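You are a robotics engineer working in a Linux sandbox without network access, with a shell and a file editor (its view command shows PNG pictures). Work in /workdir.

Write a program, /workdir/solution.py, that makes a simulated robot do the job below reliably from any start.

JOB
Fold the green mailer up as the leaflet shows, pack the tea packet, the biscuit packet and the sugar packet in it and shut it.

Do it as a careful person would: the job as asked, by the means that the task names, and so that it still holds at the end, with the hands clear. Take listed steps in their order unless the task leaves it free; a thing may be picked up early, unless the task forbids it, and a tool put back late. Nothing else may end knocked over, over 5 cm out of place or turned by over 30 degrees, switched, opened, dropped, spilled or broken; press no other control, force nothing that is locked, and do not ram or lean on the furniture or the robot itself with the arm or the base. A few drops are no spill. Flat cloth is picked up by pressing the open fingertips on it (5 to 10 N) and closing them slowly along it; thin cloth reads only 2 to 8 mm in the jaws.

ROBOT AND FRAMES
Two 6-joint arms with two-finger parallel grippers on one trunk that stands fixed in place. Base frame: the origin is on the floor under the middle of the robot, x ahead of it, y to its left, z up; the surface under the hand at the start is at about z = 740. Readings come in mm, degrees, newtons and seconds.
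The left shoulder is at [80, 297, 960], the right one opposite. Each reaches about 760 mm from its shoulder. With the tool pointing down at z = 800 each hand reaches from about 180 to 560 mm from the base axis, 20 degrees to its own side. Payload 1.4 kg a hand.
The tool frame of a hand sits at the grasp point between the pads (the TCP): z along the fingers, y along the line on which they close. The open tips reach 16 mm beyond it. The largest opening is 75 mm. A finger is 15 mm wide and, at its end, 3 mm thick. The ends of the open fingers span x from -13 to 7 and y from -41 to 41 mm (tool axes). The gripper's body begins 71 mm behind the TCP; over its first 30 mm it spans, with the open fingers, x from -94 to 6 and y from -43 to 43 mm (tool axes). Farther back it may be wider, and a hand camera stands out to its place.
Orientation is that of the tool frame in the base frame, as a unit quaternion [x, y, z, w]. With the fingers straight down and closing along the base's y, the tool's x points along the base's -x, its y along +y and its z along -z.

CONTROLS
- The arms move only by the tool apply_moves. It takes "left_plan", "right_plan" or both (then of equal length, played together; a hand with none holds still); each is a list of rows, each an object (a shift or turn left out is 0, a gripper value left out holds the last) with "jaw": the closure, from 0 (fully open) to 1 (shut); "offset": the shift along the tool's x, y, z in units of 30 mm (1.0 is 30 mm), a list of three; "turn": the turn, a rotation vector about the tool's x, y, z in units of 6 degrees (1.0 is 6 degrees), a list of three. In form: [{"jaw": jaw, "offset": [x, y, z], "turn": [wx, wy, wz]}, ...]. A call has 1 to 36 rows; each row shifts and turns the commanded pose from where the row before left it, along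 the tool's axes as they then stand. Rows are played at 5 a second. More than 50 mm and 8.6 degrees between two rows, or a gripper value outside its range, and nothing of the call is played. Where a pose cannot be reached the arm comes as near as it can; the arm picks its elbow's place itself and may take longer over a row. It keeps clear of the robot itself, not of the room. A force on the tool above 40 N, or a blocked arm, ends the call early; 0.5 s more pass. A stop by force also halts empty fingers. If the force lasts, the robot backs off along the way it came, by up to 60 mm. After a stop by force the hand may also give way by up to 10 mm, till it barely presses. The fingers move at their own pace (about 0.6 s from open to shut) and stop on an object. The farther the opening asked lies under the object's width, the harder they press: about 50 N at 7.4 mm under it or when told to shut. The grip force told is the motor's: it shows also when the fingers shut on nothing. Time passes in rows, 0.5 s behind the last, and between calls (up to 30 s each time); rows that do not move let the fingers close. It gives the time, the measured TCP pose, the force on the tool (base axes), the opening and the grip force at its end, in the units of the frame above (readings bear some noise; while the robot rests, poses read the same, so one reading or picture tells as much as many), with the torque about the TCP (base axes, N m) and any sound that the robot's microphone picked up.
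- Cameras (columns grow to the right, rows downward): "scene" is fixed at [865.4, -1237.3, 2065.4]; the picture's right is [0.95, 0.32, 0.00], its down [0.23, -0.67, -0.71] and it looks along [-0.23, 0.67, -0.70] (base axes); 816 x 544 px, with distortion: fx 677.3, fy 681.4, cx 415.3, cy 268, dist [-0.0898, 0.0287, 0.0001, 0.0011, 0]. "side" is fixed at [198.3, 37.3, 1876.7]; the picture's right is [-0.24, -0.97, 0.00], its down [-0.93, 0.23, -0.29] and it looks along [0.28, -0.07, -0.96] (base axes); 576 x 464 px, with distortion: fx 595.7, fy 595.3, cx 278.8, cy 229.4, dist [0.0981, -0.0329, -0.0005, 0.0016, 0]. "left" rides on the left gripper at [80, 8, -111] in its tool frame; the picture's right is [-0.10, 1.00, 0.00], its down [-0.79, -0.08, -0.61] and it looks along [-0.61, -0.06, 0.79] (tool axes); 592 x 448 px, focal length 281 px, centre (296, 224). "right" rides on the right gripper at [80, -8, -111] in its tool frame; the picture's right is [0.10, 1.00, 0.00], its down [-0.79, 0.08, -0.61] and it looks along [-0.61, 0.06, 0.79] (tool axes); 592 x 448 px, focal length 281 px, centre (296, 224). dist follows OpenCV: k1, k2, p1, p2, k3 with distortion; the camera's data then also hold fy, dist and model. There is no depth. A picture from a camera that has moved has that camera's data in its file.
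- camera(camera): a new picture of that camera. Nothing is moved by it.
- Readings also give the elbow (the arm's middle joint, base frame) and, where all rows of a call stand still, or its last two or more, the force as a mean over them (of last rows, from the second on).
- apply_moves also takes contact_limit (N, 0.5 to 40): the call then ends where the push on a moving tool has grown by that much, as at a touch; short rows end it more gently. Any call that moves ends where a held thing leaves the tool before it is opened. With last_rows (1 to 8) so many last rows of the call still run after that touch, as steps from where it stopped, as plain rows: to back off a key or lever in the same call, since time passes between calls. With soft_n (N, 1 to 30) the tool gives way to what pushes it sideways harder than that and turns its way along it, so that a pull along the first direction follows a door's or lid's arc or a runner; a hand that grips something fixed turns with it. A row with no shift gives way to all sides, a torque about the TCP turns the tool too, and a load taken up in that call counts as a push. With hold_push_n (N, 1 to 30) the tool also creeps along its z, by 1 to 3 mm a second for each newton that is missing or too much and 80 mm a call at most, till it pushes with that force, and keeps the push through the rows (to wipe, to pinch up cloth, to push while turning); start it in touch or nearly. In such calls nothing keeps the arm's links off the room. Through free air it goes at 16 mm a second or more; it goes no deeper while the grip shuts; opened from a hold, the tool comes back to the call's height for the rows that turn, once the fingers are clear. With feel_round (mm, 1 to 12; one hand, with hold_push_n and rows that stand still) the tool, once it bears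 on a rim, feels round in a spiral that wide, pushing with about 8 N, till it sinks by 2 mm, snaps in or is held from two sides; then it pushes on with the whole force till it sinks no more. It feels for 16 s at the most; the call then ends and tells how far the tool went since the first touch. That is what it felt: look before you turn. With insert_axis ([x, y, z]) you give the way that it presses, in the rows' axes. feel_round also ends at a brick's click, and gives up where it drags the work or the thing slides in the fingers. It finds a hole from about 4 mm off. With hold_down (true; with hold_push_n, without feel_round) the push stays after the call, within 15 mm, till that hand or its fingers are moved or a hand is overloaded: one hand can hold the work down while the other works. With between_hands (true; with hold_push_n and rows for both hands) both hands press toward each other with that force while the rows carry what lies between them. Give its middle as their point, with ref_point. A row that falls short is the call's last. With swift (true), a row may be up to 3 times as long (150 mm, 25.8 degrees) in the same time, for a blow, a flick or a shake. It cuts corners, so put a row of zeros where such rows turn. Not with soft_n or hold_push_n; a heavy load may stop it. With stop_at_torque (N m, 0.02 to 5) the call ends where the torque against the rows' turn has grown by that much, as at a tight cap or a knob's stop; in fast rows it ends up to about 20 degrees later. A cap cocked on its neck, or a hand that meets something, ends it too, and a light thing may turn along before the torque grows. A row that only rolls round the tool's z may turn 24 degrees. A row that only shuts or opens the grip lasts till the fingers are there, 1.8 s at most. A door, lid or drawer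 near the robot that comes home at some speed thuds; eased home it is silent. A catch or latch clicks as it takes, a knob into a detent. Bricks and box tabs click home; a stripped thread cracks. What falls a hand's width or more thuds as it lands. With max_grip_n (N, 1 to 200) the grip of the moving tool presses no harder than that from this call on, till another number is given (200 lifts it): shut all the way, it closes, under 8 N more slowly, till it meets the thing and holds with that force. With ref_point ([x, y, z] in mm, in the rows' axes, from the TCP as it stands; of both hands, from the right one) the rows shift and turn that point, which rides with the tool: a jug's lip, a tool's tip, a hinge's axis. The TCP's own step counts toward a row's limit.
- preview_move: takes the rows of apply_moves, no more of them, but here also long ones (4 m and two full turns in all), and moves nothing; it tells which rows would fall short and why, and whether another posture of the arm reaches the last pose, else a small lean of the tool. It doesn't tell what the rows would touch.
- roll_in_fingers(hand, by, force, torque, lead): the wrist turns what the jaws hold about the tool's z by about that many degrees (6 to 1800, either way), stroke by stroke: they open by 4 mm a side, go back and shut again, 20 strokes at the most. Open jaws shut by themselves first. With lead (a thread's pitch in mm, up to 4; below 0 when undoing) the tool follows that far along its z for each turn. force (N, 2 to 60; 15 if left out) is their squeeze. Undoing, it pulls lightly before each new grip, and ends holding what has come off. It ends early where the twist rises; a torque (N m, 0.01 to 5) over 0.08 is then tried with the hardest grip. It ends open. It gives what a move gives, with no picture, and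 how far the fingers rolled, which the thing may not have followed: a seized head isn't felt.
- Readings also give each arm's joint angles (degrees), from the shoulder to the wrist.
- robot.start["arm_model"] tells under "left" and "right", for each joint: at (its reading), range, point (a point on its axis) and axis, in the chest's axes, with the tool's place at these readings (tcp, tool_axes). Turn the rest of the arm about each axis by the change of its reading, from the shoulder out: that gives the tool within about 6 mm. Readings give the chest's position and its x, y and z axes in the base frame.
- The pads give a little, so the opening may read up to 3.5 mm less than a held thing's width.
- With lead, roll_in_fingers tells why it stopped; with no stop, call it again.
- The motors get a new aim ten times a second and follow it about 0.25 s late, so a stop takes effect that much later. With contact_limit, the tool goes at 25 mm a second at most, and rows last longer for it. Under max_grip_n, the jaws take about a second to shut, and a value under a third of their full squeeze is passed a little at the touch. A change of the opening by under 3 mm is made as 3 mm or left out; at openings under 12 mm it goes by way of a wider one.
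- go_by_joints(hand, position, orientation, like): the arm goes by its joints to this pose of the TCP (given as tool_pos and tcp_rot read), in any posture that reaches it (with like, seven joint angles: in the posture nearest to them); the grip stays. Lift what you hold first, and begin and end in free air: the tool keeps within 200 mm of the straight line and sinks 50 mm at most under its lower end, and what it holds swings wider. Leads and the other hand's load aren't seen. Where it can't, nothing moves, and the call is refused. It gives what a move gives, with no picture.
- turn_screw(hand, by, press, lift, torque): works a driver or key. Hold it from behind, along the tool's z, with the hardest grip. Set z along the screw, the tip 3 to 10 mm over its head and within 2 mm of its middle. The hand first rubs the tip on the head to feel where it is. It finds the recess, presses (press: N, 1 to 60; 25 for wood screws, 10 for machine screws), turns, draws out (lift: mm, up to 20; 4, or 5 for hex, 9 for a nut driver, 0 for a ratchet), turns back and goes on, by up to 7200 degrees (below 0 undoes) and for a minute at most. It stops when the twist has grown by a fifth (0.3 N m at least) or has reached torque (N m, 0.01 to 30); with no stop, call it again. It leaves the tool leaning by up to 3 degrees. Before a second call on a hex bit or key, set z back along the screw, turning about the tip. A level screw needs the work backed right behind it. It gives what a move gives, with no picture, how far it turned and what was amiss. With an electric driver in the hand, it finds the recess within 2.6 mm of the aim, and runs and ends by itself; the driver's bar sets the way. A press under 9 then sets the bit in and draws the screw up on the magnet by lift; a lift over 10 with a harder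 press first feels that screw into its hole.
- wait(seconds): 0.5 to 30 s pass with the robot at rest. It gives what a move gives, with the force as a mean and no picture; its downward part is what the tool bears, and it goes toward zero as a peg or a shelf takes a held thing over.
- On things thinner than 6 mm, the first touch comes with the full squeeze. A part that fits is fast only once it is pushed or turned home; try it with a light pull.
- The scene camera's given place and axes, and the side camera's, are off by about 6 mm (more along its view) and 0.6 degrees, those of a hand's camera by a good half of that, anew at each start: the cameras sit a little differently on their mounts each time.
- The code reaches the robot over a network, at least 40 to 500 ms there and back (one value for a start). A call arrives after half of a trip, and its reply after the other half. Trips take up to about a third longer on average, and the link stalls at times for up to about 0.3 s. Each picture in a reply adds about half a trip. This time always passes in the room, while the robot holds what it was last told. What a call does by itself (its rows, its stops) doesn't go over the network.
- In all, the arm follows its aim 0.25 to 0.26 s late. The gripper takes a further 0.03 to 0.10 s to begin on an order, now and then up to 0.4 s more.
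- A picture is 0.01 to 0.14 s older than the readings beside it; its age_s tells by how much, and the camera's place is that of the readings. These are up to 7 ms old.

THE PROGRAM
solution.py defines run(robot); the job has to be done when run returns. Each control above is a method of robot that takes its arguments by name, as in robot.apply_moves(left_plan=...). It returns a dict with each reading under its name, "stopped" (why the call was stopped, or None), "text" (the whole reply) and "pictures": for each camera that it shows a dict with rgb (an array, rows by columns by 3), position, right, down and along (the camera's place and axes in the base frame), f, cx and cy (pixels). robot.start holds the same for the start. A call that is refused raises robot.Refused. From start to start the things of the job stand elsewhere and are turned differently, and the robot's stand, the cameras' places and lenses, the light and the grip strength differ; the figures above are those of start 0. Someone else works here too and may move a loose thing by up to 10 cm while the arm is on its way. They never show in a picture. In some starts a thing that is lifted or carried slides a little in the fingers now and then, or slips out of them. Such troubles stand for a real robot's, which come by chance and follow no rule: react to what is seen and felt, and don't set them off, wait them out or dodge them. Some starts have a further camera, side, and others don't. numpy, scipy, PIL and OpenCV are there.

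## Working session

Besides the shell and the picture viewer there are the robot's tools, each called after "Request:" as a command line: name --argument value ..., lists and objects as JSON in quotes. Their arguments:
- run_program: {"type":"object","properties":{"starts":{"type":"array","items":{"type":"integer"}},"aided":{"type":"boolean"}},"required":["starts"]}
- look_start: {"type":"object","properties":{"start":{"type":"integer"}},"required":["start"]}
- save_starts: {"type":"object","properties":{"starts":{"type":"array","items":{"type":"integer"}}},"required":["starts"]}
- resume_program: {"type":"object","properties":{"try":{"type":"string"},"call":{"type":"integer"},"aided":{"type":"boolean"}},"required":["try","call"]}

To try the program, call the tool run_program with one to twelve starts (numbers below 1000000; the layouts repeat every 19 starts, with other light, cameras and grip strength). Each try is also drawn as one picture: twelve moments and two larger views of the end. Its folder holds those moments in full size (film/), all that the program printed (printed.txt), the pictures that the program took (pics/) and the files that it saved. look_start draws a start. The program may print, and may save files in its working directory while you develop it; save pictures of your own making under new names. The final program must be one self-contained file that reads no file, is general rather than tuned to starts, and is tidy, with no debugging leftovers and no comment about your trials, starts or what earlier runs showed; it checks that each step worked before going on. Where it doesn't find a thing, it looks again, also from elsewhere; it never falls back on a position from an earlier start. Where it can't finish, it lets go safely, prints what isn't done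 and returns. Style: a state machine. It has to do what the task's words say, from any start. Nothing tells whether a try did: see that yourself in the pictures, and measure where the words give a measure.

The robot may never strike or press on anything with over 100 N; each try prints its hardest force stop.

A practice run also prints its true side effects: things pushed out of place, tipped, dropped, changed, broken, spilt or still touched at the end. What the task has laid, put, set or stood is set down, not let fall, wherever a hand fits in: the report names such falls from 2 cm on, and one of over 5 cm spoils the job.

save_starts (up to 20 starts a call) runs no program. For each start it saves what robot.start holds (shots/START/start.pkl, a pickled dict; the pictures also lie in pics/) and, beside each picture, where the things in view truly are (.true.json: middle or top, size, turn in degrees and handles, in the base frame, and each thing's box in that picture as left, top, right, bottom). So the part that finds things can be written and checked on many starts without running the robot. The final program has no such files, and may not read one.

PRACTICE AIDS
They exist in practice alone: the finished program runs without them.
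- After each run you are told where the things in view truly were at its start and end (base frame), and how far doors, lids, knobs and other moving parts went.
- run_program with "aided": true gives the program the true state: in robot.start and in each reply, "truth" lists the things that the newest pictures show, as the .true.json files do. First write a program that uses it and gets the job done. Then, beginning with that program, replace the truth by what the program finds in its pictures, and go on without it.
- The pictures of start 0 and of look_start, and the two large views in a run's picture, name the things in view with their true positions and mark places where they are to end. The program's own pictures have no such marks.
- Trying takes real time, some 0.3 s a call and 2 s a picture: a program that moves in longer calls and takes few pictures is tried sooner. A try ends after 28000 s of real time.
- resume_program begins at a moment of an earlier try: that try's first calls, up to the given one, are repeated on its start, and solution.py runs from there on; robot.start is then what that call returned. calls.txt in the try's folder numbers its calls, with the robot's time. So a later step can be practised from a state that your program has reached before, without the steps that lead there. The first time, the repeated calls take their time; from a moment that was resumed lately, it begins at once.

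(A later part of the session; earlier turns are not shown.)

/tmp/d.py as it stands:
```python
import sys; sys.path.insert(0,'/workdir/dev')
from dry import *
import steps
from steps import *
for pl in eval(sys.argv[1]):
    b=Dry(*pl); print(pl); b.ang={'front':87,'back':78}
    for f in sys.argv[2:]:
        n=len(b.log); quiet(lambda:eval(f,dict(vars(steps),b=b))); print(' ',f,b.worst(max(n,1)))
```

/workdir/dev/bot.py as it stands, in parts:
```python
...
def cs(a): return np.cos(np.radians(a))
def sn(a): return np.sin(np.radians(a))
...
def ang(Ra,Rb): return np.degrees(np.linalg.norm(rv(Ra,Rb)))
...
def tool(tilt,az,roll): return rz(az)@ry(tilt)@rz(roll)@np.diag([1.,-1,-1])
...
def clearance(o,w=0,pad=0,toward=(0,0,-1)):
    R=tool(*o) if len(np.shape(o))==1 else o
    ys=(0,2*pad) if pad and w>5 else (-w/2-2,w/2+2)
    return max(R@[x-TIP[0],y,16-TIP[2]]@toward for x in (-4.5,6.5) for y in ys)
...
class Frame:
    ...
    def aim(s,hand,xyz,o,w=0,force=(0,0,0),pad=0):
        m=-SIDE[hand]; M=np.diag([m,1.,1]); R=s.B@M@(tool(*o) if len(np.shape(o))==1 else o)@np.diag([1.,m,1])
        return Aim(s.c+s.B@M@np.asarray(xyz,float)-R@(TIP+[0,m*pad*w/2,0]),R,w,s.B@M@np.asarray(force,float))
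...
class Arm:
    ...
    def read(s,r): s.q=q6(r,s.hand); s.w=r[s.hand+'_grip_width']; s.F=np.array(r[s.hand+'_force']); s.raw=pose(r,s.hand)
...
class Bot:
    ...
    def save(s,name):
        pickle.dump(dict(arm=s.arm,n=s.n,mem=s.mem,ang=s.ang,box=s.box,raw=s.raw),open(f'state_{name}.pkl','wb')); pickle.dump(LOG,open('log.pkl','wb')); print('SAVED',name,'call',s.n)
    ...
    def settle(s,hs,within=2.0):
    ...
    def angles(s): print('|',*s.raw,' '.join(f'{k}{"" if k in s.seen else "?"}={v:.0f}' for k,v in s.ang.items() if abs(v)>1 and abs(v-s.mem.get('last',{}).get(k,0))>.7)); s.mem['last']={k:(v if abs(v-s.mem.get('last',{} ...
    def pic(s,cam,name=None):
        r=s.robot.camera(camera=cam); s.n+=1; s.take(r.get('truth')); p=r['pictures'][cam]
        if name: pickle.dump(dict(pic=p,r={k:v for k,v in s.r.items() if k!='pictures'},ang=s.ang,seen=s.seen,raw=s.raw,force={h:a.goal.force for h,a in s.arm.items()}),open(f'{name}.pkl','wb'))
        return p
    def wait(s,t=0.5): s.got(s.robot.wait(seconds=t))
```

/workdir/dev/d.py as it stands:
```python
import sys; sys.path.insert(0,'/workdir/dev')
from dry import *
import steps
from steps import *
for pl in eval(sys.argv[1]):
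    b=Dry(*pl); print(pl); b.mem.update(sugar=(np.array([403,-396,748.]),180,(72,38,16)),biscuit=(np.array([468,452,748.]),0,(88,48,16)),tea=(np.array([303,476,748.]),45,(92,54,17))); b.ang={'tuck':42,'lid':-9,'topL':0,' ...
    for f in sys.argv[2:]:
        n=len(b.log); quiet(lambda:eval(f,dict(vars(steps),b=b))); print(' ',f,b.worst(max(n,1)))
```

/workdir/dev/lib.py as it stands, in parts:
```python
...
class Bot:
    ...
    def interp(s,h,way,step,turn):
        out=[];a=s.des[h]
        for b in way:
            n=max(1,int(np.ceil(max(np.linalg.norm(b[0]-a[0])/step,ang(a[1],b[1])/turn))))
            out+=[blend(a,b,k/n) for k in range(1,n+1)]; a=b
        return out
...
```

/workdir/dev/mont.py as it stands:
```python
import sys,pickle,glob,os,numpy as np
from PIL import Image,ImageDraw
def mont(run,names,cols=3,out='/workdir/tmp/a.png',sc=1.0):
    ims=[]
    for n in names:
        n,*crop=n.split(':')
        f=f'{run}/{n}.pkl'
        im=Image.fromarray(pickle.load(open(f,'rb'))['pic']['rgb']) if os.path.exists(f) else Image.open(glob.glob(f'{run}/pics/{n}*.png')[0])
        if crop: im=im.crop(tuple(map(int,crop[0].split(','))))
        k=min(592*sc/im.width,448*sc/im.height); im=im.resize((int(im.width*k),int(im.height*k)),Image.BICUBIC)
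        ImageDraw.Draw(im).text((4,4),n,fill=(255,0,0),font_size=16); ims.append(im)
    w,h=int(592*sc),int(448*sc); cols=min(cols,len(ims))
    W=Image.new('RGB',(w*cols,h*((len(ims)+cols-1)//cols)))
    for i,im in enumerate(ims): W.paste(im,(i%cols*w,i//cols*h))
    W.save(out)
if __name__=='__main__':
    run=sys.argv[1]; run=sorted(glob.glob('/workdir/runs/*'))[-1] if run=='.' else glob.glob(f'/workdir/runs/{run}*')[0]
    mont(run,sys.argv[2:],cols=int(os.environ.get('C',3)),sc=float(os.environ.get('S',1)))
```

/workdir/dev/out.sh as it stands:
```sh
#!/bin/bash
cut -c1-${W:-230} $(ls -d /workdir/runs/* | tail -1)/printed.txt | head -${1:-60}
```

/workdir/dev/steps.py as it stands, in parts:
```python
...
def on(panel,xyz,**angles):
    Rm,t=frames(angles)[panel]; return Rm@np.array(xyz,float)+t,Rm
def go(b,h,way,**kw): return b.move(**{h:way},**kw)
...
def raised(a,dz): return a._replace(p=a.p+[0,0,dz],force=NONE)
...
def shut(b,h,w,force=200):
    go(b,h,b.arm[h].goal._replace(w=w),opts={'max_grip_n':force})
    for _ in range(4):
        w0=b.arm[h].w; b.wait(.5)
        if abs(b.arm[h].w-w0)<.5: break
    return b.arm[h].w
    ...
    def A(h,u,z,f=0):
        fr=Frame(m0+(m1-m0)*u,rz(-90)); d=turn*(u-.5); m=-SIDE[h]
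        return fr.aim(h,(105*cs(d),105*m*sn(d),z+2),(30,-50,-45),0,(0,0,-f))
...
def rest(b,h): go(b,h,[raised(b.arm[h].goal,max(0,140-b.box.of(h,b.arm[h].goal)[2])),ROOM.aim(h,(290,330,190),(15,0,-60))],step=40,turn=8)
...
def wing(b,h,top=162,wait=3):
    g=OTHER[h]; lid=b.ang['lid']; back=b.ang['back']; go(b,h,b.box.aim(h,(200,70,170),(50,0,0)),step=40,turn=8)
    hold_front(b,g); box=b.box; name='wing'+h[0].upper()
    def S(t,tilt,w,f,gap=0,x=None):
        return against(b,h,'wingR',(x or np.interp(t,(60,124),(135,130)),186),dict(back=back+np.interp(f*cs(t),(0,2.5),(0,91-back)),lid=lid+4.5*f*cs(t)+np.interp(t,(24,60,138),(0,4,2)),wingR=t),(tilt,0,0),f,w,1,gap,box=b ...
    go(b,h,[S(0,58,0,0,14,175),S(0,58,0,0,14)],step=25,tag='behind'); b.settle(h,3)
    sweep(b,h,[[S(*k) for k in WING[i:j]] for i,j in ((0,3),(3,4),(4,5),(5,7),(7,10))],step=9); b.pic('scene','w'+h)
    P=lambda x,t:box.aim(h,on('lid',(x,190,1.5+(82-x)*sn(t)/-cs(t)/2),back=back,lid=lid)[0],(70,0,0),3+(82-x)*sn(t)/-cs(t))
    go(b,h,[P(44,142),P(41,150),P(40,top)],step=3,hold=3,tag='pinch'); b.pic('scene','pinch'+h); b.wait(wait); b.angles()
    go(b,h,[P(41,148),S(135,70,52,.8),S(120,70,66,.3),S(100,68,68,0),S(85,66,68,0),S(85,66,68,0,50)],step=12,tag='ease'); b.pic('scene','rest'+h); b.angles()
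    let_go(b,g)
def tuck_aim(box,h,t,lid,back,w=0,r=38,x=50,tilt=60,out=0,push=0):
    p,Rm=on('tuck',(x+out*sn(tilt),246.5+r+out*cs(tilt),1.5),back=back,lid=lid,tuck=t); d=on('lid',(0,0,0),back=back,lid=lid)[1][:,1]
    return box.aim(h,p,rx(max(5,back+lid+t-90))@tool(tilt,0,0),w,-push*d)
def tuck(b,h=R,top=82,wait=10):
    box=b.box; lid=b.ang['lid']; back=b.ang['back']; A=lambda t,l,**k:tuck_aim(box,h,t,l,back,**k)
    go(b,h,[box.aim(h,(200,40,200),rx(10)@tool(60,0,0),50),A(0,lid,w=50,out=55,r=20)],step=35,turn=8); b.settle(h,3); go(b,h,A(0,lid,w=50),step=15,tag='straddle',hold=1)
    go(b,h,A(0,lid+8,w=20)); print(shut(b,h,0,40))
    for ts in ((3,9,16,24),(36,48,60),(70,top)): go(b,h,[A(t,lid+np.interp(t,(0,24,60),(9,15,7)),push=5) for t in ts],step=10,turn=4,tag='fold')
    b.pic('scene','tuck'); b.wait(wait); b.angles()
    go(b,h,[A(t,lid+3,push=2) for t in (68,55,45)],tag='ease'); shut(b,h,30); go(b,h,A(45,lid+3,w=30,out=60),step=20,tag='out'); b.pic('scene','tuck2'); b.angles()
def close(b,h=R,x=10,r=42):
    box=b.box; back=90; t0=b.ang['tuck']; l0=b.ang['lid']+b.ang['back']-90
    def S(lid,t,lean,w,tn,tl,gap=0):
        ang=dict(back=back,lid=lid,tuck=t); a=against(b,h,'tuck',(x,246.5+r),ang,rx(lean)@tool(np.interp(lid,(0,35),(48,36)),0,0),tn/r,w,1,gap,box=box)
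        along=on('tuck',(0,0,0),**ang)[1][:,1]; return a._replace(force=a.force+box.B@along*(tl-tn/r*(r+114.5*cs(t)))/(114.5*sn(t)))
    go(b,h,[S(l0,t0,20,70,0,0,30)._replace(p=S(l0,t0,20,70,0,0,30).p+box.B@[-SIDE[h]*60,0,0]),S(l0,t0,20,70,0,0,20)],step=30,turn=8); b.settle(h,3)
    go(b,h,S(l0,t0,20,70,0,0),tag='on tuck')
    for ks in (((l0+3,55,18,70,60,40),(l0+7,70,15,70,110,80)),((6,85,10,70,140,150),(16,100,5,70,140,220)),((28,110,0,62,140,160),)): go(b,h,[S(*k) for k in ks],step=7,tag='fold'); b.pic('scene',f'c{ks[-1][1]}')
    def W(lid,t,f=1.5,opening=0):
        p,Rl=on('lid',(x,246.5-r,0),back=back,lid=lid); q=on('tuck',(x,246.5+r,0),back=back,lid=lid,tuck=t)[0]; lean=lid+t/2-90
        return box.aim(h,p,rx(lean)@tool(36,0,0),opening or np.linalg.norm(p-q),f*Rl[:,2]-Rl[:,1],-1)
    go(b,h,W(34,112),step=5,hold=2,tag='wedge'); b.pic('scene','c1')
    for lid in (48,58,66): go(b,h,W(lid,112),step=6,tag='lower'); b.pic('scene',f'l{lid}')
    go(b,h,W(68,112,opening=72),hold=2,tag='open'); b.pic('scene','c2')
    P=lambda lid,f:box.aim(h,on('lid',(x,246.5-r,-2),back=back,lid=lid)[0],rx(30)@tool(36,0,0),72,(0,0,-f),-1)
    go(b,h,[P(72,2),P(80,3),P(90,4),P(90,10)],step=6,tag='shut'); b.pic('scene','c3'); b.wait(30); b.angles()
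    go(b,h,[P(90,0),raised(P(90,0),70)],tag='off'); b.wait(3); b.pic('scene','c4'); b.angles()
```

```bash
cd /workdir; W=250 dev/out.sh 16; C=3 S=0.8 python3 dev/mont.py . wright:330,100,660,350 pinchright:330,100,660,350 restright:330,100,660,350 wleft:330,100,660,350 tuck:330,100,660,350 tuck2:330,100,660,350
```

```text
{'fearR': 89.5, 'front': 89.6, 'outerR': 89.6, 'innerL': 101.2, 'topR': 89.5, 'topL': 78.1, 'fearL': 89.5, 'innerR': 90.0, 'outerL': 89.7, 'bearR': 89.5, 'back': 89.5, 'bearL': 89.5, 'wingL': -1.2, 'lid': -9.3, 'wingR': 0.1, 'tuck': -0.9}
   settle l [ 6.7 -3.9  0.6]
   settle l [ 5.3 -4.   1.2]
334 straddle l at[ 39.3 -56.   50.4] e[-0.7  3.4 -1.1] F[-0.1  0.4  1.6] w32 | [412.0, -5.0, 741.0] -88.0 0 
2.4
338 behind r at[133.2  84.8 125.1] e[-1.8 -1.8  0.5] F[ 0.3  3.5 -0.3] w0 | [415.0, -4.0, 742.0] -88.0 0 
339 sweep r at[130.   33.  124.3] e[-2.1 -1.1 -1.8] F[ 3.3  6.4 -1.5] w0 339 sweep l at[ 38.1 -57.2  50. ] e[-1.   5.2 -1.5] F[ 1.5 -4.5 13.3] w2 | [415.0, -4.0, 742.0] -88.0 1 front=91 back=91 lid=8 wingR=21
340 sweep r at[123.2  20.2 122.2] e[-1.5 -1.1 -3.3] F[ 3.7  6.5 -1. ] w0 340 sweep l at[ 37.3 -57.7  50.4] e[-1.8  4.6 -1.1] F[ 2.1 -4.4 15. ] w2 | [415.0, -4.0, 742.0] -88.0 1 wingR=39
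341 sweep r at[110.7  12.5 126.4] e[-2.3 -1.  -0.6] F[ 2.7  4.9 -1.1] w0 341 sweep l at[ 36.9 -58.2  50.3] e[-2.2  4.2 -1.2] F[ 2.4 -2.2 14. ] w2 | [415.0, -4.0, 742.0] -88.0 1 lid=6 wingR=59
342 sweep r at[ 82.7  47.7 133.7] e[-1.1 -2.6 -0.7] F[ 1.6 -4.8  0.2] w68 342 sweep l at[ 35.4 -58.7  50.7] e[-3.7  3.7 -0.8] F[ 1.8 -1.2 14. ] w2 | [415.0, -4.0, 742.0] -88.0 0 front=90 wingR=97
343 sweep r at[ 51.3  66.9 135.7] e[3.3 2.6 0.4] F[ 2.8 -1.   2.7] w48 343 sweep l at[ 35.4 -58.   51. ] e[-3.7  4.4 -0.5] F[ 0.3  1.3 13.9] w2 | [415.0, -4.0, 741.0] -88.0 0 back=89 lid=-4 wingR=147
345 pinch r at[ 44.   61.  131.8] e[ 4.  -1.8 -1. ] F[ 1.5 -5.  -0.2] w16 | [415.0, -4.0, 742.0] -88.0 0 wingR=164
| [415.0, -4.0, 742.0] -87.0 0 
348 ease r at[143.8  49.4 132.7] e[ 2.  -2.  -0.6] F[-2.7 -4.3  0.9] w69 | [415.0, -4.0, 742.0] -87.0 0 lid=-1 wingR=96
| [415.0, -4.0, 742.0] -87.0 0 
SAVED wr call 353
```

View /workdir/tmp/a.png

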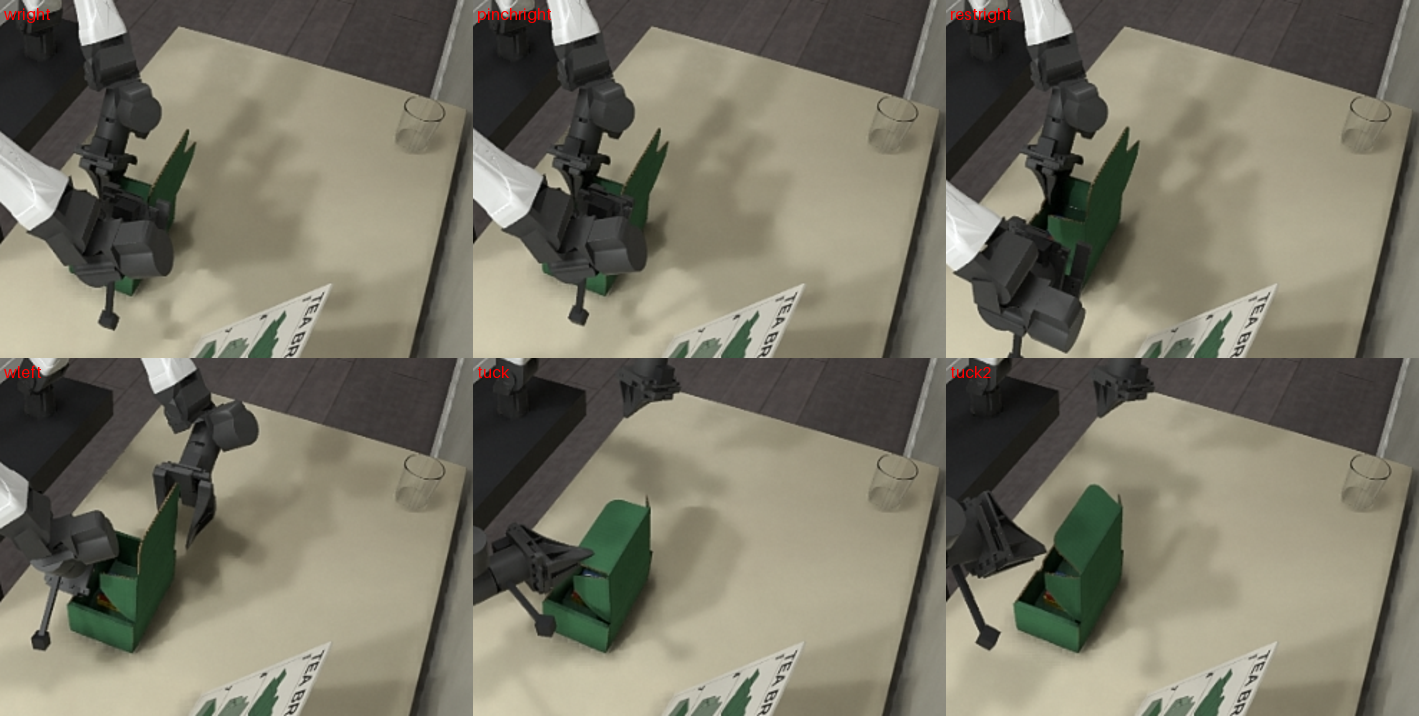

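```bash
cd /workdir; python3 - <<'EOF'
s=open('/workdir/dev/steps.py').read()
s=s.replace("(x or np.interp(t,(60,124),(135,130)),186),dict(back=back+np.interp(f*cs(t),(0,2.5),(0,91-back)),lid=lid+4.5*f*cs(t)+np.interp(t,(24,60,138),(0,4,2)),wingR=t)",
"(x or np.interp(t,(24,60),(134,129)),np.interp(t,(24,60),(189,196))),dict(back=back+np.interp(t,(0,10),(0,90.5-back)),lid=np.interp(t,(0,24,45,60,95,140),(lid,max(9,lid+7),8,6,2,-2)),wingR=t)")
s=s.replace("on('lid',(x,190,1.5+(82-x)*sn(t)/-cs(t)/2),back=back,lid=lid)","on('lid',(x,196,1.5+(82-x)*sn(t)/-cs(t)/2),back=90,lid=-2)")
s=s.replace("def tuck(b,h=R,top=82,wait=10)","def tuck(b,h=R,top=76,wait=10)").replace("lid+np.interp(t,(0,24,60),(9,15,7))","np.interp(t,(0,24,60),(lid+5,10,2))").replace("A(0,lid+8,w=20)","A(0,lid+4,w=20)")
open('/workdir/dev/steps.py','w').write(s)
EOF
python3 dev/d.py "[(415,-2,-88),(390,10,-95)]" "(rest(b,L),rest(b,R))" "tuck(b)"
cat > solution.py <<'EOF'
import sys; sys.path.insert(0,'/workdir/dev')
from steps import *
def run(robot):
    b=Bot(robot,('064','wr'))
    wing(b,L); rest(b,L); b.save('w')
    if b.ang['wingL']>80: tuck(b); b.save('t'); close(b)
EOF
```

```text
(415, -2, -88)
  (rest(b,L),rest(b,R)) joint 15@1go:9  board 99@1go:9  leaf 99@1go:9  hands 99@1go:9  dp 2@1go:9  
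  tuck(b) joint 13@2go:9  board 96@8fold  leaf 99@2go:9  hands 99@2go:9  dp 45@7fold  
(390, 10, -95)
  (rest(b,L),rest(b,R)) joint 15@1go:9  board 99@1go:9  leaf 99@1go:9  hands 99@1go:9  dp 2@1go:9  
  tuck(b) joint 20@8fold  board 85@8fold  leaf 99@2go:9  hands 99@2go:9  dp 45@7fold  
```

Request:
resume_program --try "064_start12" --call 353 --aided true

```text
start 12: the program ran to its end; ended at 842 s after 65 calls; force stops 0; side effects: tp box flap is still touched; picture: runs/065_start12/film.png
truly, at the start (base frame, mm): green mailer middle [408.0, 50.0, 741.0], turned -90.0 degrees; tea packet middle [303.0, 476.0, 748.0], turned 45.0 degrees; green mailer inside top [412.0, 50.0, 743.0], turned -90.0 degrees; biscuit packet middle [433.0, 354.0, 748.0], turned -27.0 degrees; sugar packet middle [297.0, -202.0, 748.0], turned -116.0 degrees; green mailer right front ear middle [314.0, -67.0, 741.0], turned to -0.0 degrees (shut 90.0, open 0.0); green mailer front wall middle [313.0, 49.0, 741.0], turned to -0.0 degrees (shut 90.0, open 0.0); green mailer right outer wall middle [408.0, -80.0, 741.0], turned to -0.0 degrees (shut 90.0, open 0.0); green mailer left inner wall middle [407.0, 259.0, 741.0], turned to 0.0 degrees (shut 90.0, open 0.0); green mailer right wall top middle [408.0, -120.0, 741.0], turned to 0.0 degrees (shut 90.0, open 0.0); green mailer left wall top middle [407.0, 220.0, 741.0], turned to 0.0 degrees (shut 90.0, open 0.0); green mailer left front ear middle [313.0, 166.0, 741.0], turned to -0.0 degrees (shut 90.0, open 0.0); green mailer right inner wall middle [408.0, -159.0, 741.0], turned to 0.0 degrees (shut 90.0, open 0.0); green mailer left outer wall middle [407.0, 180.0, 741.0], turned to -0.0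 degrees (shut 90.0, open 0.0); green mailer right back ear middle [502.0, -66.0, 741.0], turned to 0.0 degrees (shut 90.0, open 0.0); green mailer back wall middle [503.0, 50.0, 741.0], turned to -0.0 degrees (shut 90.0, open 0.0)
truly, at the end (base frame, mm): green mailer middle [435.0, 7.0, 741.0], turned -88.0 degrees; tea packet middle [437.0, 10.0, 751.0], turned 0.0 degrees; green mailer inside top [439.0, 7.0, 743.0], turned -88.0 degrees; biscuit packet middle [439.0, 8.0, 768.0], turned 3.0 degrees; sugar packet middle [434.0, 6.0, 784.0], turned -177.0 degrees; green mailer tuck flap middle [358.0, 4.0, 854.0], turned to 45.3 degrees (shut 90.0, open 0.0); green mailer lid middle [441.0, 7.0, 840.0], turned to 63.0 degrees (shut 90.0, open 0.0); green mailer right lid wing middle [432.0, -73.0, 815.0], turned to 95.2 degrees (shut 90.0, open 0.0); green mailer front wall middle [376.0, 4.0, 778.0], turned to 90.9 degrees (shut 90.0, open 0.0); green mailer right wall top middle [438.0, -83.0, 815.0], turned to 89.2 degrees (shut 90.0, open 0.0); green mailer right inner wall middle [438.0, -80.0, 779.0], turned to 90.2 degrees (shut 90.0, open 0.0); green mailer right outer wall middle [438.0, -87.0, 778.0], turned to 89.6 degrees (shut 90.0, open 0.0); green mailer left lid wing middle [426.0, 86.0, 815.0], turned to 94.2 degrees (shut 90.0, open 0.0); green mailer left wall top middle [431.0, 97.0, 815.0], turned to 77.4 degrees (shut 90.0, open 0.0); green mailer back wall middle [493.0, 9.0, 778.0], turned to 91.0 degrees (shut 90.0, open 0.0); green mailer left outer wall middle [431.0, 100.0, 778.0], turned to 89.8 degrees (shut 90.0, open 0.0)
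truly, parts that move: green mailer right front ear turns from 90 (shut) to 0 (open) degrees: -0 at the start, -0 to -0 on the way, -0 at the end; green mailer front wall turns from 90 (shut) to 0 (open) degrees: -0 at the start, -0 to 91.1 on the way, 90.9 at the end; green mailer right outer wall turns from 90 (shut) to 0 (open) degrees: -0 at the start, -0 to 89.6 on the way, 89.6 at the end; green mailer left inner wall turns from 90 (shut) to 0 (open) degrees: 0 at the start, 0 to 101.9 on the way, 101.9 at the end; green mailer right wall top turns from 90 (shut) to 0 (open) degrees: 0 at the start, 0 to 89.5 on the way, 89.2 at the end; green mailer left wall top turns from 90 (shut) to 0 (open) degrees: 0 at the start, 0 to 78.1 on the way, 77.4 at the end; green mailer left front ear turns from 90 (shut) to 0 (open) degrees: -0 at the start, -0 to -0 on the way, -0 at the end; green mailer right inner wall turns from 90 (shut) to 0 (open) degrees: 0 at the start, 0 to 90.2 on the way, 90.2 at the end
, -3.0, 741.0] -87.0 0 wingL=138 lid=-4
370 pinch l at[ 44.1  56.7 136.1] e[ 4.1  2.3 -2.6] F[ 1.6 -4.4  1.2] w16 | [415.0, -3.0, 741.0] -87.0 0 back=89 wingL=162 lid=-2
| [415.0, -3.0, 741.0] -87.0 0 
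373 ease l at[139.2  46.1 133.1] e[-1.3 -0.3 -2.6] F[-1.  -4.1  1. ] w69 | [415.0, -3.0, 741.0] -87.0 0 wingL=94
| [415.0, -3.0, 741.0] -87.0 0 
SAVED w call 379
381 straddle r at[ 50.2  66.3 226. ] e[ 0.2  0.5 -0.9] F[-0.6  4.6  0. ] w49 | [415.0, -3.0, 741.0] -87.0 0 lid=-2
2.4
385 fold r at[ 51.2  19.8 219.4] e[1.3 0.3 0.2] F[1.1 1.1 5.5] w2 | [416.0, -3.0, 742.0] -87.0 0 lid=11 tuck=22
386 fold r at[ 51.1  23.5 207.3] e[ 1.1 -0.5  0.1] F[ 1.8 -0.4  6.7] w2 | [415.0, -3.0, 743.0] -87.0 1 lid=5 tuck=58
387 fold r at[ 52.7  16.3 197. ] e[ 1.4 -2.  -0.4] F[ 1.9 -1.2  5.5] w2 | [416.0, -2.0, 742.0] -86.0 0 topL=78 lid=4 tuck=73
| [416.0, -2.0, 741.0] -86.0 0 
390 ease r at[ 53.9  29.6 214.7] e[ 1.   0.7 -0.8] F[ 1.1 -2.7  1.9] w2 | [417.0, 0.0, 741.0] -87.0 0 lid=2 tuck=44
393 out r at[105.9   7.1 235.1] e[ 1.1 -0.3 -1.3] F[-1.7  2.2  0.5] w30 | [417.0, 0.0, 741.0] -87.0 0 tuck=42
| [417.0, 0.0, 741.0] -87.0 0 
SAVED t call 394
396 on tuck r at[ 10.8  63.5 234.4] e[ 0.8  0.1 -0.5] F[-0.6  4.5  0.4] w70 | [417.0, 0.0, 741.0] -87.0 0 
397 fold r at[ 11.   36.2 210.4] e[ 1.   0.3 -1.4] F[-1.   2.5  2.5] w70 | [417.0, 0.0, 741.0] -87.0 0 back=90 lid=11 tuck=64
399 fold r at[ 11.5  21.3 171.6] e[ 1.5 -0.6 -3. ] F[ 0.4 -1.   3.1] w70 | [417.0, 0.0, 741.0] -87.0 0 lid=37 tuck=45
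401 fold r at[ 11.2  -2.8 146.8] e[ 1.3 -5.6 -0.6] F[ 2.  -4.9  2.3] w62 | [419.0, 0.0, 741.0] -87.0 0 lid=51 tuck=44
403 wedge r at[ 10.3 -14.  133. ] e[ 0.5 -5.  -2.5] F[-1.1  4.   1.4] w50 | [421.0, 0.0, 741.0] -87.0 0 lid=60 tuck=42
405 lower r at[ 10.2 -26.5 113.7] e[ 0.4 -4.6 -4.4] F[-2.   2.9  0.8] w50 | [421.0, 0.0, 741.0] -87.0 0 lid=75
407 lower r at[  9.7 -32.4 101.2] e[-0.1 -4.1 -2.9] F[-2.   2.8  0. ] w50 | [421.0, 0.0, 741.0] -87.0 0 innerL=102 lid=84
409 lower r at[  9.4 -37.1  96.4] e[-4.7  1.4  4.2] F[ 0.7 -1.5  5.9] w50 | [428.0, 4.0, 741.0] -88.0 0 lid=87 tuck=37
411 open r at[  8.2 -35.3 102. ] e[-8.  14.3 19.1] F[ 1.4 -0.2  7.4] w71 | [429.0, 6.0, 741.0] -88.0 0 tuck=36
413 shut r at[ 15.9 -56.   64.5] e[-2.4  3.4  4.5] F[ 0.2 -1.  12.4] w72 | [432.0, 7.0, 741.0] -89.0 0 front=91 lid=86 tuck=57
| [432.0, 7.0, 741.0] -89.0 0 
416 off r at[ 18.8 -63.5 132.3] e[ 1.7 -0.8  2.3] F[ 0.4 -1.1 -1.5] w72 | [435.0, 7.0, 741.0] -88.0 0 lid=63 tuck=45
| [435.0, 7.0, 741.0] -88.0 0
```

```bash
cd /workdir; C=3 S=0.8 python3 dev/mont.py . c70:380,130,620,320 c100:380,130,620,320 c110:380,130,620,320 l48:380,130,620,320 c3:380,130,620,320 c4:380,130,620,320
```

```text
(no output)
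```

View /workdir/tmp/a.png

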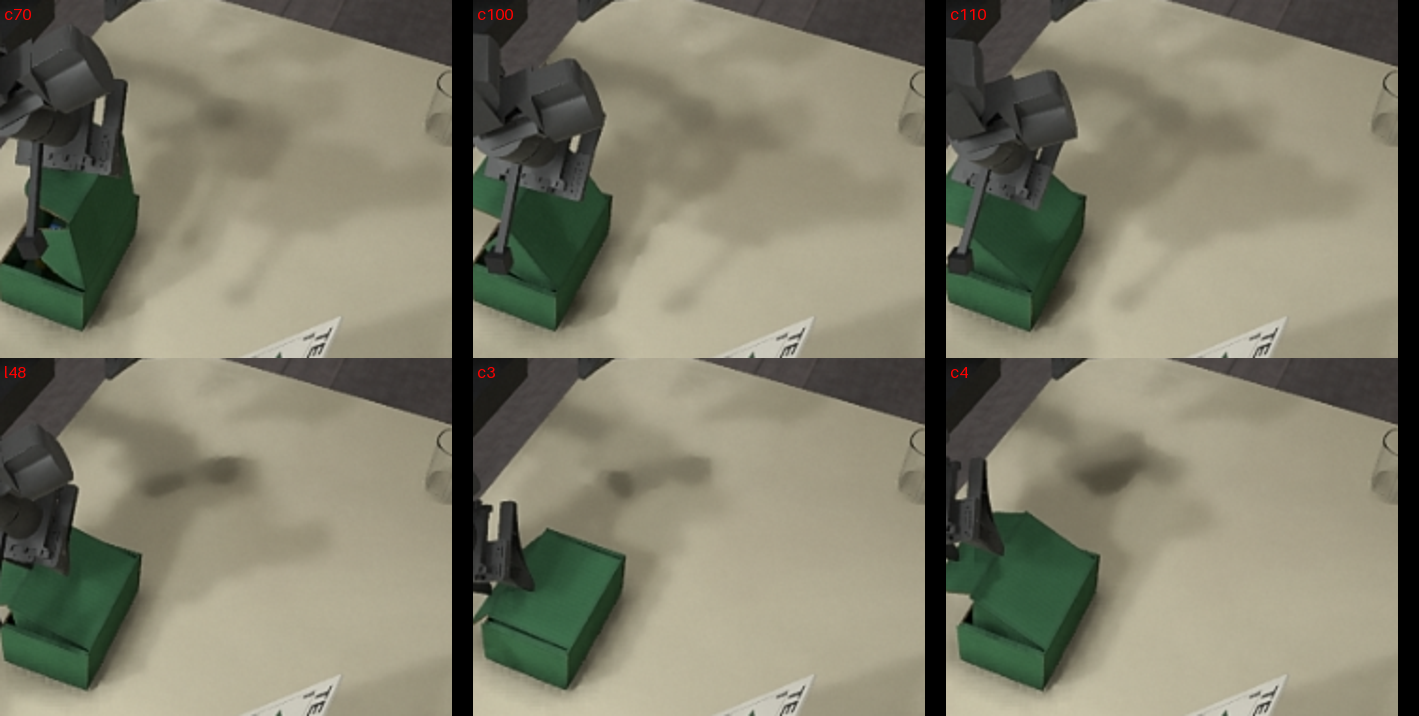

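```bash
cd /workdir; python3 - <<'EOF'
s=open('/workdir/dev/steps.py').read()
s=s.replace("out=0,push=0):","out=0,push=0,shear=0):").replace("d=on('lid',(0,0,0),back=back,lid=lid)[1][:,1]","d=on('lid',(0,0,0),back=back,lid=lid)[1]").replace("w,-push*d)","w,-push*d[:,1]-shear*d[:,2])")
a=s.index("def tuck(b"); c=s.index("    b.pic('scene','tuck');")
s=s[:a]+'''def tuck(b,h=R,top=106,wait=10):
    box=b.box; lid=b.ang['lid']; back=b.ang['back']; A=lambda t,l,**k:tuck_aim(box,h,t,l,back,**k)
    go(b,h,[box.aim(h,(200,40,200),rx(10)@tool(60,0,0),50),A(0,lid,w=50,out=55,r=20)],step=35,turn=8); b.settle(h,3); go(b,h,A(0,lid,w=50),step=15,tag='straddle',hold=1)
    go(b,h,A(0,lid+4,w=20)); print(shut(b,h,0,40))
    S=lambda t:A(t,np.interp(t,(0,24,50,106),(lid+5,10,2,-25)),push=np.interp(t,(50,106),(5,7)),shear=np.interp(t,(0,24,50,106),(0,.7,1,2)))
    for ts in ((3,9,16,24),(36,48,60),(72,84),(95,top)): go(b,h,[S(t) for t in ts],step=10,turn=4,tag='fold')
'''+s[c:]
s=s.replace("[A(t,lid+3,push=2) for t in (68,55,45)],tag='ease'); shut(b,h,30); go(b,h,A(45,lid+3,w=30,out=60)","[A(t,l,push=2) for t,l in ((92,-19),(78,-13),(62,-8))],tag='ease'); shut(b,h,30); go(b,h,A(62,-8,w=30,out=60)")
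s=s.replace("(((l0+3,55,18,70,60,40),(l0+7,70,15,70,110,80)),((6,85,10,70,140,150),(16,100,5,70,140,220)),((28,110,0,62,140,160),))","(((l0+8,t0+4,18,70,30,60),(l0+16,t0+12,15,70,70,90)),((16,88,10,70,110,110),),((24,101,5,70,130,120),),((31,110,0,60,140,120),))")
open('/workdir/dev/steps.py','w').write(s)
EOF
sed -i "s/b.ang={'tuck':42/b.ang={'tuck':62/" dev/d.py
python3 dev/d.py "[(415,-2,-88),(390,10,-95)]" "(rest(b,L),rest(b,R))" "tuck(b)" "close(b)"
cat > solution.py <<'EOF'
import sys; sys.path.insert(0,'/workdir/dev')
from steps import *
def run(robot):
    b=Bot(robot,('065','w'))
    tuck(b); b.save('t'); close(b)
EOF
```

```text
(415, -2, -88)
  (rest(b,L),rest(b,R)) joint 15@1go:9  board 99@1go:9  leaf 99@1go:9  hands 99@1go:9  dp 2@1go:9  
  tuck(b) joint 13@2go:9  board 99@2go:9  leaf 99@2go:9  hands 99@2go:9  dp 62@9fold  
  close(b) joint 34@13go:9  board 76@24shut  leaf 99@13go:9  hands 99@13go:9  dp 70@24shut  
(390, 10, -95)
  (rest(b,L),rest(b,R)) joint 15@1go:9  board 99@1go:9  leaf 99@1go:9  hands 99@1go:9  dp 2@1go:9  
  tuck(b) joint 20@9fold  board 77@9fold  leaf 99@2go:9  hands 99@2go:9  dp 61@9fold  
  close(b) joint 33@24shut  board 53@24shut  leaf 99@13go:9  hands 99@13go:9  dp 68@24shut  
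```

Request:
resume_program --try "065_start12" --call 379 --aided true

```text
start 12: the program crashed; ended at 810 s after 40 calls; force stops 0; side effects: tp box flap is still touched; picture: runs/066_start12/film.png
truly, at the start (base frame, mm): green mailer middle [408.0, 50.0, 741.0], turned -90.0 degrees; tea packet middle [303.0, 476.0, 748.0], turned 45.0 degrees; green mailer inside top [412.0, 50.0, 743.0], turned -90.0 degrees; biscuit packet middle [433.0, 354.0, 748.0], turned -27.0 degrees; sugar packet middle [297.0, -202.0, 748.0], turned -116.0 degrees; green mailer right front ear middle [314.0, -67.0, 741.0], turned to -0.0 degrees (shut 90.0, open 0.0); green mailer front wall middle [313.0, 49.0, 741.0], turned to -0.0 degrees (shut 90.0, open 0.0); green mailer right outer wall middle [408.0, -80.0, 741.0], turned to -0.0 degrees (shut 90.0, open 0.0); green mailer left inner wall middle [407.0, 259.0, 741.0], turned to 0.0 degrees (shut 90.0, open 0.0); green mailer right wall top middle [408.0, -120.0, 741.0], turned to 0.0 degrees (shut 90.0, open 0.0); green mailer left wall top middle [407.0, 220.0, 741.0], turned to 0.0 degrees (shut 90.0, open 0.0); green mailer left front ear middle [313.0, 166.0, 741.0], turned to -0.0 degrees (shut 90.0, open 0.0); green mailer right inner wall middle [408.0, -159.0, 741.0], turned to 0.0 degrees (shut 90.0, open 0.0); green mailer left outer wall middle [407.0, 180.0, 741.0], turned to -0.0 degrees (shut 90.0, open 0.0); green mailer right back ear middle [502.0, -66.0, 741.0], turned to 0.0 degrees (shut 90.0, open 0.0); green mailer back wall middle [503.0, 50.0, 741.0], turned to -0.0 degrees (shut 90.0, open 0.0)
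truly, at the end (base frame, mm): green mailer middle [422.0, 16.0, 741.0], turned -91.0 degrees; tea packet middle [428.0, 19.0, 751.0], turned -3.0 degrees; biscuit packet middle [431.0, 16.0, 768.0], turned 0.0 degrees; sugar packet middle [427.0, 14.0, 784.0], turned -180.0 degrees; green mailer lid middle [438.0, 16.0, 855.0], turned to 44.7 degrees (shut 90.0, open 0.0); green mailer tuck flap middle [367.0, 17.0, 881.0], turned to 67.9 degrees (shut 90.0, open 0.0); green mailer right lid wing middle [418.0, -63.0, 835.0], turned to 95.2 degrees (shut 90.0, open 0.0); green mailer right wall top middle [420.0, -74.0, 815.0], turned to 89.2 degrees (shut 90.0, open 0.0); green mailer front wall middle [363.0, 18.0, 778.0], turned to 90.0 degrees (shut 90.0, open 0.0); green mailer right inner wall middle [420.0, -70.0, 779.0], turned to 90.2 degrees (shut 90.0, open 0.0); green mailer right front ear middle [387.0, -73.0, 777.0], turned to 89.5 degrees (shut 90.0, open 0.0); green mailer right outer wall middle [420.0, -77.0, 778.0], turned to 89.6 degrees (shut 90.0, open 0.0); green mailer left lid wing middle [421.0, 96.0, 835.0], turned to 94.3 degrees (shut 90.0, open 0.0); green mailer back wall middle [480.0, 15.0, 778.0], turned to 91.1 degrees (shut 90.0, open 0.0); green mailer right back ear middle [452.0, -75.0, 776.0], turned to 89.5 degrees (shut 90.0, open 0.0); green mailer left wall top middle [424.0, 106.0, 815.0], turned to 77.4 degrees (shut 90.0, open 0.0)
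truly, parts that move: green mailer right front ear turns from 90 (shut) to 0 (open) degrees: -0 at the start, -0 to 89.5 on the way, 89.5 at the end; green mailer front wall turns from 90 (shut) to 0 (open) degrees: -0 at the start, -0 to 90.9 on the way, 90 at the end; green mailer right outer wall turns from 90 (shut) to 0 (open) degrees: -0 at the start, -0 to 89.6 on the way, 89.6 at the end; green mailer left inner wall turns from 90 (shut) to 0 (open) degrees: 0 at the start, 0 to 101.9 on the way, 101.9 at the end; green mailer right wall top turns from 90 (shut) to 0 (open) degrees: 0 at the start, 0 to 89.4 on the way, 89.2 at the end; green mailer left wall top turns from 90 (shut) to 0 (open) degrees: 0 at the start, 0 to 77.9 on the way, 77.4 at the end; green mailer left front ear turns from 90 (shut) to 0 (open) degrees: -0 at the start, -0 to -0 on the way, -0 at the end; green mailer right inner wall turns from 90 (shut) to 0 (open) degrees: 0 at the start, 0 to 90.2 on the way, 90.2 at the end
[-0.3  3.8  1.2] w70 | [416.0, -1.0, 741.0] -87.0 0 
399 fold r at[ 11.1  26.9 206.7] e[1.1 4.1 0.3] F[-1.2  3.   1.8] w70 | [416.0, -1.0, 741.0] -87.0 0 back=91 lid=12 tuck=71
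401 fold r at[ 13.   23.2 186.2] e[ 3.   3.6 -0.4] F[ 2.1 -4.3  0.8] w70 | [416.0, -1.0, 741.0] -87.0 0 lid=15 tuck=88
403 fold r at[ 11.5  12.  161.7] e[ 1.5  2.3 -0.9] F[ 2.3 -2.9  1.5] w70 | [416.0, -1.0, 741.0] -87.0 0 lid=10 tuck=108
405 fold r at[ 11.6  23.8 157.6] e[-0.7 18.7 14.9] F[ 3.4 -3.1  5. ] w64 | [411.0, 1.0, 741.0] -87.0 0 lid=1 tuck=112
407 wedge r at[  9.5  24.4 157.9] e[-2.8 23.3 22.5] F[2.  4.5 5.7] w64 | [410.0, 1.0, 742.0] -88.0 0 tuck=112
409 lower r at[ 10.9   8.7 149. ] e[-5.6 21.6 30.8] F[2.2 1.7 7.1] w64 | [411.0, 5.0, 741.0] -88.0 0 lid=14 tuck=115
411 lower r at[ 10.   -5.2 138.8] e[-12.4  21.3  34.6] F[ 1.6 -0.4  7.8] w64 | [418.0, 11.0, 741.0] -88.0 0 lid=24
413 lower r at[ 10.7 -15.7 126.4] e[-16.1  21.8  34.2] F[ 0.9 -1.3  9. ] w64 | [426.0, 15.0, 741.0] -89.0 0 lid=34
415 open r at[ 14.9 -26.5 103.3] e[-11.   15.4  20.4] F[-0.1  0.5  5.1] w73 | [421.0, 13.0, 741.0] -90.0 0 innerL=102 lid=46 tuck=68
  ! stopped in row 10 (right hand): the arm was blocked; the commanded pose is now the measured one
  halt left [272.4 -94.4 191.2] [0.8 0.  0.6] [0.03, -0.04, 0.01] 0.0
  halt right [ 14.4 -19.9  98.3] [0.2 1.4 1.6] [0.05, 0.03, 0.01] 72.4
Traceback (most recent call last):
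  File "solution.py", line 5, in run
    tuck(b); b.save('t'); close(b)
                          ~~~~~^^^
  File "/workdir/dev/steps.py", line 312, in close
    go(b,h,[P(72,2),P(80,3),P(90,4),P(90,10)],step=6,tag='shut'); b.pic('scene','c3'); b.wait(30); b.angles()
    ~~^^^^^^^^^^^^^^^^^^^^^^^^^^^^^^^^^^^^^^^^^^^^^^^^^^^^^^^^^^
  File "/workdir/dev/steps.py", line 9, in go
    def go(b,h,way,**kw): return b.move(**{h:way},**kw)
                                 ~~~~~~^^^^^^^^^^^^^^^^
  File "/workdir/dev/bot.py", line 115, in move
    if not(again and why and ('passed its limit' in why or 'left the tool' in why)): raise Halt(why or 'out of reach')
                                                                                     ^^^^^^^^^^^^^^^^^^^^^^^^^^^^^^^^^
bot.Halt: stopped in row 10 (right hand): the arm was blocked; the commanded pose is now the measured one
```

```bash
cd /workdir; W=200 dev/out.sh 13; C=3 S=0.8 python3 dev/mont.py . c88:380,100,620,290 c101:380,100,620,290 c110:380,100,620,290 c1:380,100,620,290 l58:380,100,620,290 c2:380,100,620,290
```

```text
381 straddle r at[ 50.2  65.4 225.4] e[ 0.2 -0.4 -1.5] F[0.7 4.  0.3] w49 | [415.0, -3.0, 741.0] -87.0 0 lid=-2
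2.4
385 fold r at[ 52.1  20.9 219.6] e[1.1 0.5 0.4] F[1.1 1.5 6.8] w2 | [415.0, -2.0, 742.0] -87.0 0 lid=10 tuck=22
386 fold r at[ 51.1  34.8 210.1] e[ 1.1 -0.5  0.3] F[ 1.7 -0.3  5.9] w2 | [415.0, -3.0, 746.0] -87.0 4 lid=5 tuck=56
387 fold r at[ 53.6  52.2 199.6] e[ 2.8 -0.   0.9] F[ 0.2 -0.4  5.9] w2 | [417.0, -2.0, 753.0] -87.0 11 topL=78 tuck=76
388 fold r at[ 53.2  66.7 187.5] e[ 2.4 -2.3  3.4] F[ 1.2 -2.   7.3] w2 | [418.0, -2.0, 758.0] -87.0 17 tuck=94
| [418.0, -2.0, 758.0] -87.0 16 lid=4 tuck=95
391 ease r at[ 53.9  47.3 211.6] e[1.9 0.6 1.2] F[ 0.  -1.  -0.4] w2 | [415.0, -1.0, 745.0] -87.0 3 lid=-3 tuck=60
394 out r at[105.3  22.2 228.6] e[1.4 0.6 0.3] F[-1.9  2.8  0.1] w30 | [416.0, -1.0, 741.0] -87.0 0 tuck=56
| [416.0, -1.0, 741.0] -87.0 0 
SAVED t call 395
   settle r [ 0.6  3.  -1. ]
398 on tuck r at[ 12.5  64.5 229.1] e[ 2.5  0.8 -1.1] F[-0.3  3.8  1.2] w70 | [416.0, -1.0, 741.0] -87.0 0 
```

View /workdir/tmp/a.png

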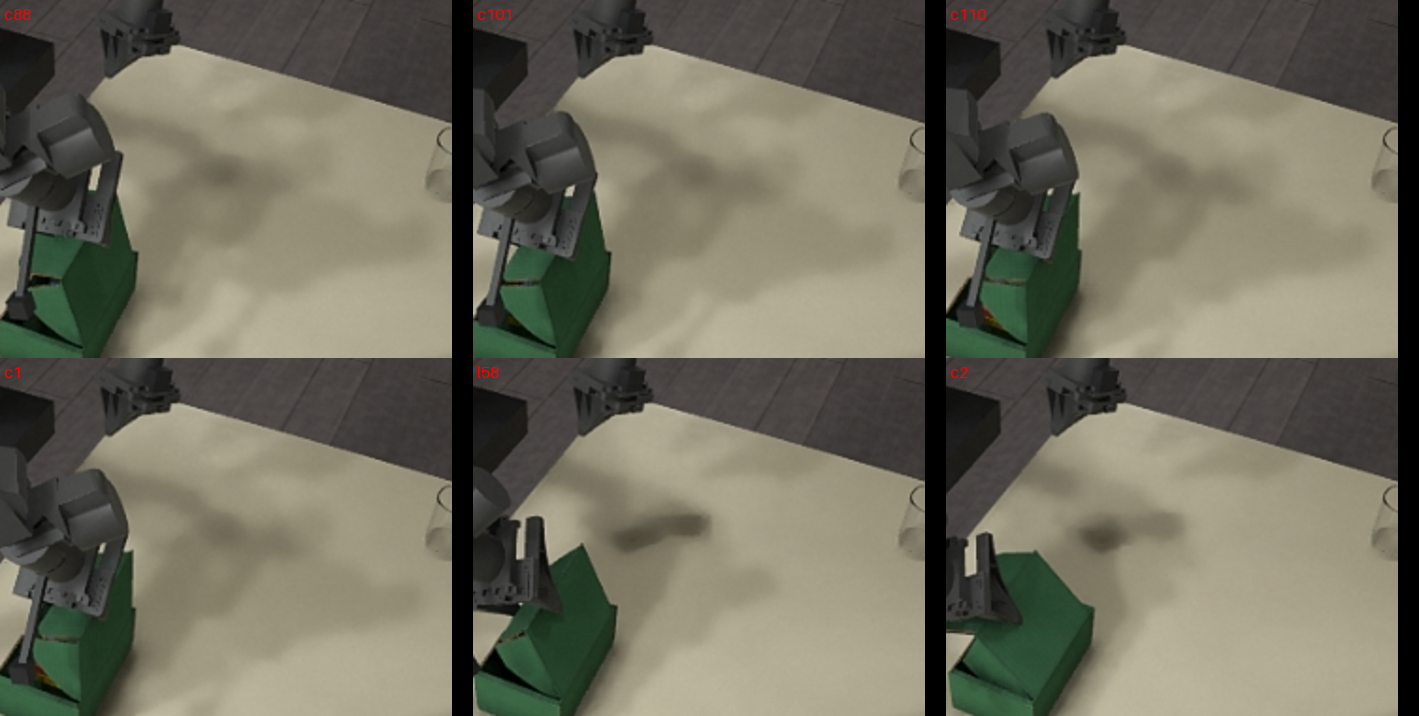

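```bash
cd /workdir; python3 - <<'EOF'
s=open('/workdir/dev/steps.py').read()
s=s[:s.index("def tuck(b")]
s+='''def tuck(b,h=R,top=88,wait=10):
    box=b.box; lid=b.ang['lid']; back=b.ang['back']; A=lambda t,l,**k:tuck_aim(box,h,t,l,back,**k)
    go(b,h,[box.aim(h,(200,40,200),rx(10)@tool(60,0,0),50),A(0,lid,w=50,out=55,r=20)],step=35,turn=8); b.settle(h,3); go(b,h,A(0,lid,w=50),step=15,tag='straddle',hold=1)
    go(b,h,A(0,lid+4,w=20)); print(shut(b,h,0,40))
    S=lambda t:A(t,np.interp(t,(0,24,50,88),(lid+5,10,4,-6)),push=5,shear=np.interp(t,(0,24,88),(0,.5,.8)))
    for ts in ((3,9,16,24),(36,48,60),(74,top)): go(b,h,[S(t) for t in ts],step=10,turn=4,tag='fold')
    b.pic('scene','tuck'); b.wait(wait); b.angles()
    go(b,h,[A(t,l,push=5,shear=v) for t,l,v in ((72,4,0),(58,15,-1),(48,25,-1.4),(44,34,-1.2))],step=10,turn=4,tag='lid'); b.wait(4)
    go(b,h,[A(t,l,push=2) for t,l in ((46,24),(48,14))],tag='ease'); shut(b,h,30); go(b,h,A(48,14,w=30,out=60),step=20,tag='out'); b.pic('scene','tuck2'); b.angles()
def close(b,h=R,x=10,r=44,rb=35):
    box=b.box; back=90.5; t0=b.ang['tuck']; l0=b.ang['lid']+b.ang['back']-90.5
    def W(lid,t,f=1.3,tn=0,opening=0,least=-12,gap=0,keep=1):
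        p,Rl=on('lid',(x,246.5-rb,0),back=back,lid=lid); q,Rt=on('tuck',(x,246.5+r,0),back=back,lid=lid,tuck=t); d=p-q; lean=np.degrees(np.arctan2(d[2],d[1]))
        o=rx(max(least,lean))@tool(np.interp(lid,(10,40),(52,38)),0,0); w=opening or (72 if lean<least else min(72,np.linalg.norm(d)))
        n=Rt[:,2] if keep>0 else Rl[:,2]; return box.aim(h,(q if keep>0 else p)-n*(clearance(o,w,keep,n)+gap),o,w,f*Rl[:,2]-tn*Rl[:,1],keep)
    a=W(l0,t0,0,least=5,gap=20)
    go(b,h,[a._replace(p=a.p+box.B@[-SIDE[h]*70,0,0]),a],step=30,turn=8); b.settle(h,3)
    go(b,h,W(l0,t0,0,least=5),tag='on tuck')
    go(b,h,[W(l0+7,t0+5,.6,.5,least=0),W(28,t0+13,1.2,1,least=-6),W(38,t0+20,1.3,1.5)],step=7,tag='lead'); b.pic('scene','c0')
    for lid,t in ((40,78),(42,90),(44,101),(46,112)): go(b,h,W(lid,t,tn=1.5),step=5,tag='wedge'); b.pic('scene',f'c{t}')
    for lid in (56,65): go(b,h,W(lid,112,tn=1),step=6,tag='lower'); b.pic('scene',f'l{lid}')
    a=W(67,112,opening=70,keep=-1); go(b,h,a,hold=2,tag='open'); b.pic('scene','c2')
    P=lambda lid,f:box.aim(h,on('lid',(x,246.5-rb,-3),back=back,lid=lid)[0],rx(np.interp(lid,(67,85),(40,20)))@tool(36,0,0),70,(0,0,-f),-1)
    go(b,h,[P(72,2),P(80,3),P(90,4),P(90,10)],step=6,tag='shut'); b.pic('scene','c3'); b.wait(30); b.angles()
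    go(b,h,[P(90,0),raised(P(90,0),90)],tag='off'); b.wait(3); b.pic('scene','c4'); b.angles()
'''
open('/workdir/dev/steps.py','w').write(s)
EOF
python3 dev/d.py "[(415,-2,-88),(390,10,-95)]" "(rest(b,L),rest(b,R))" "tuck(b)" "b.ang.update(lid=14,tuck=50,back=90) or close(b)"
```

```text
(415, -2, -88)
  (rest(b,L),rest(b,R)) joint 15@1go:9  board 99@1go:9  leaf 99@1go:9  hands 99@1go:9  dp 2@1go:9  
  tuck(b) joint 13@2go:9  board 78@9lid  leaf 99@2go:9  hands 99@2go:9  dp 44@7fold  
  b.ang.update(lid=14,tuck=50,back=90) or close(b) joint 28@22open  board 62@22open  leaf 99@13go:9  hands 99@13go:9  dp 65@23shut  
(390, 10, -95)
  (rest(b,L),rest(b,R)) joint 15@1go:9  board 99@1go:9  leaf 99@1go:9  hands 99@1go:9  dp 2@1go:9  
  tuck(b) joint 9@9lid  board 55@9lid  leaf 99@2go:9  hands 99@2go:9  dp 44@7fold  
  b.ang.update(lid=14,tuck=50,back=90) or close(b) joint 21@13go:9  board 51@22open  leaf 99@13go:9  hands 99@13go:9  dp 65@23shut  
```

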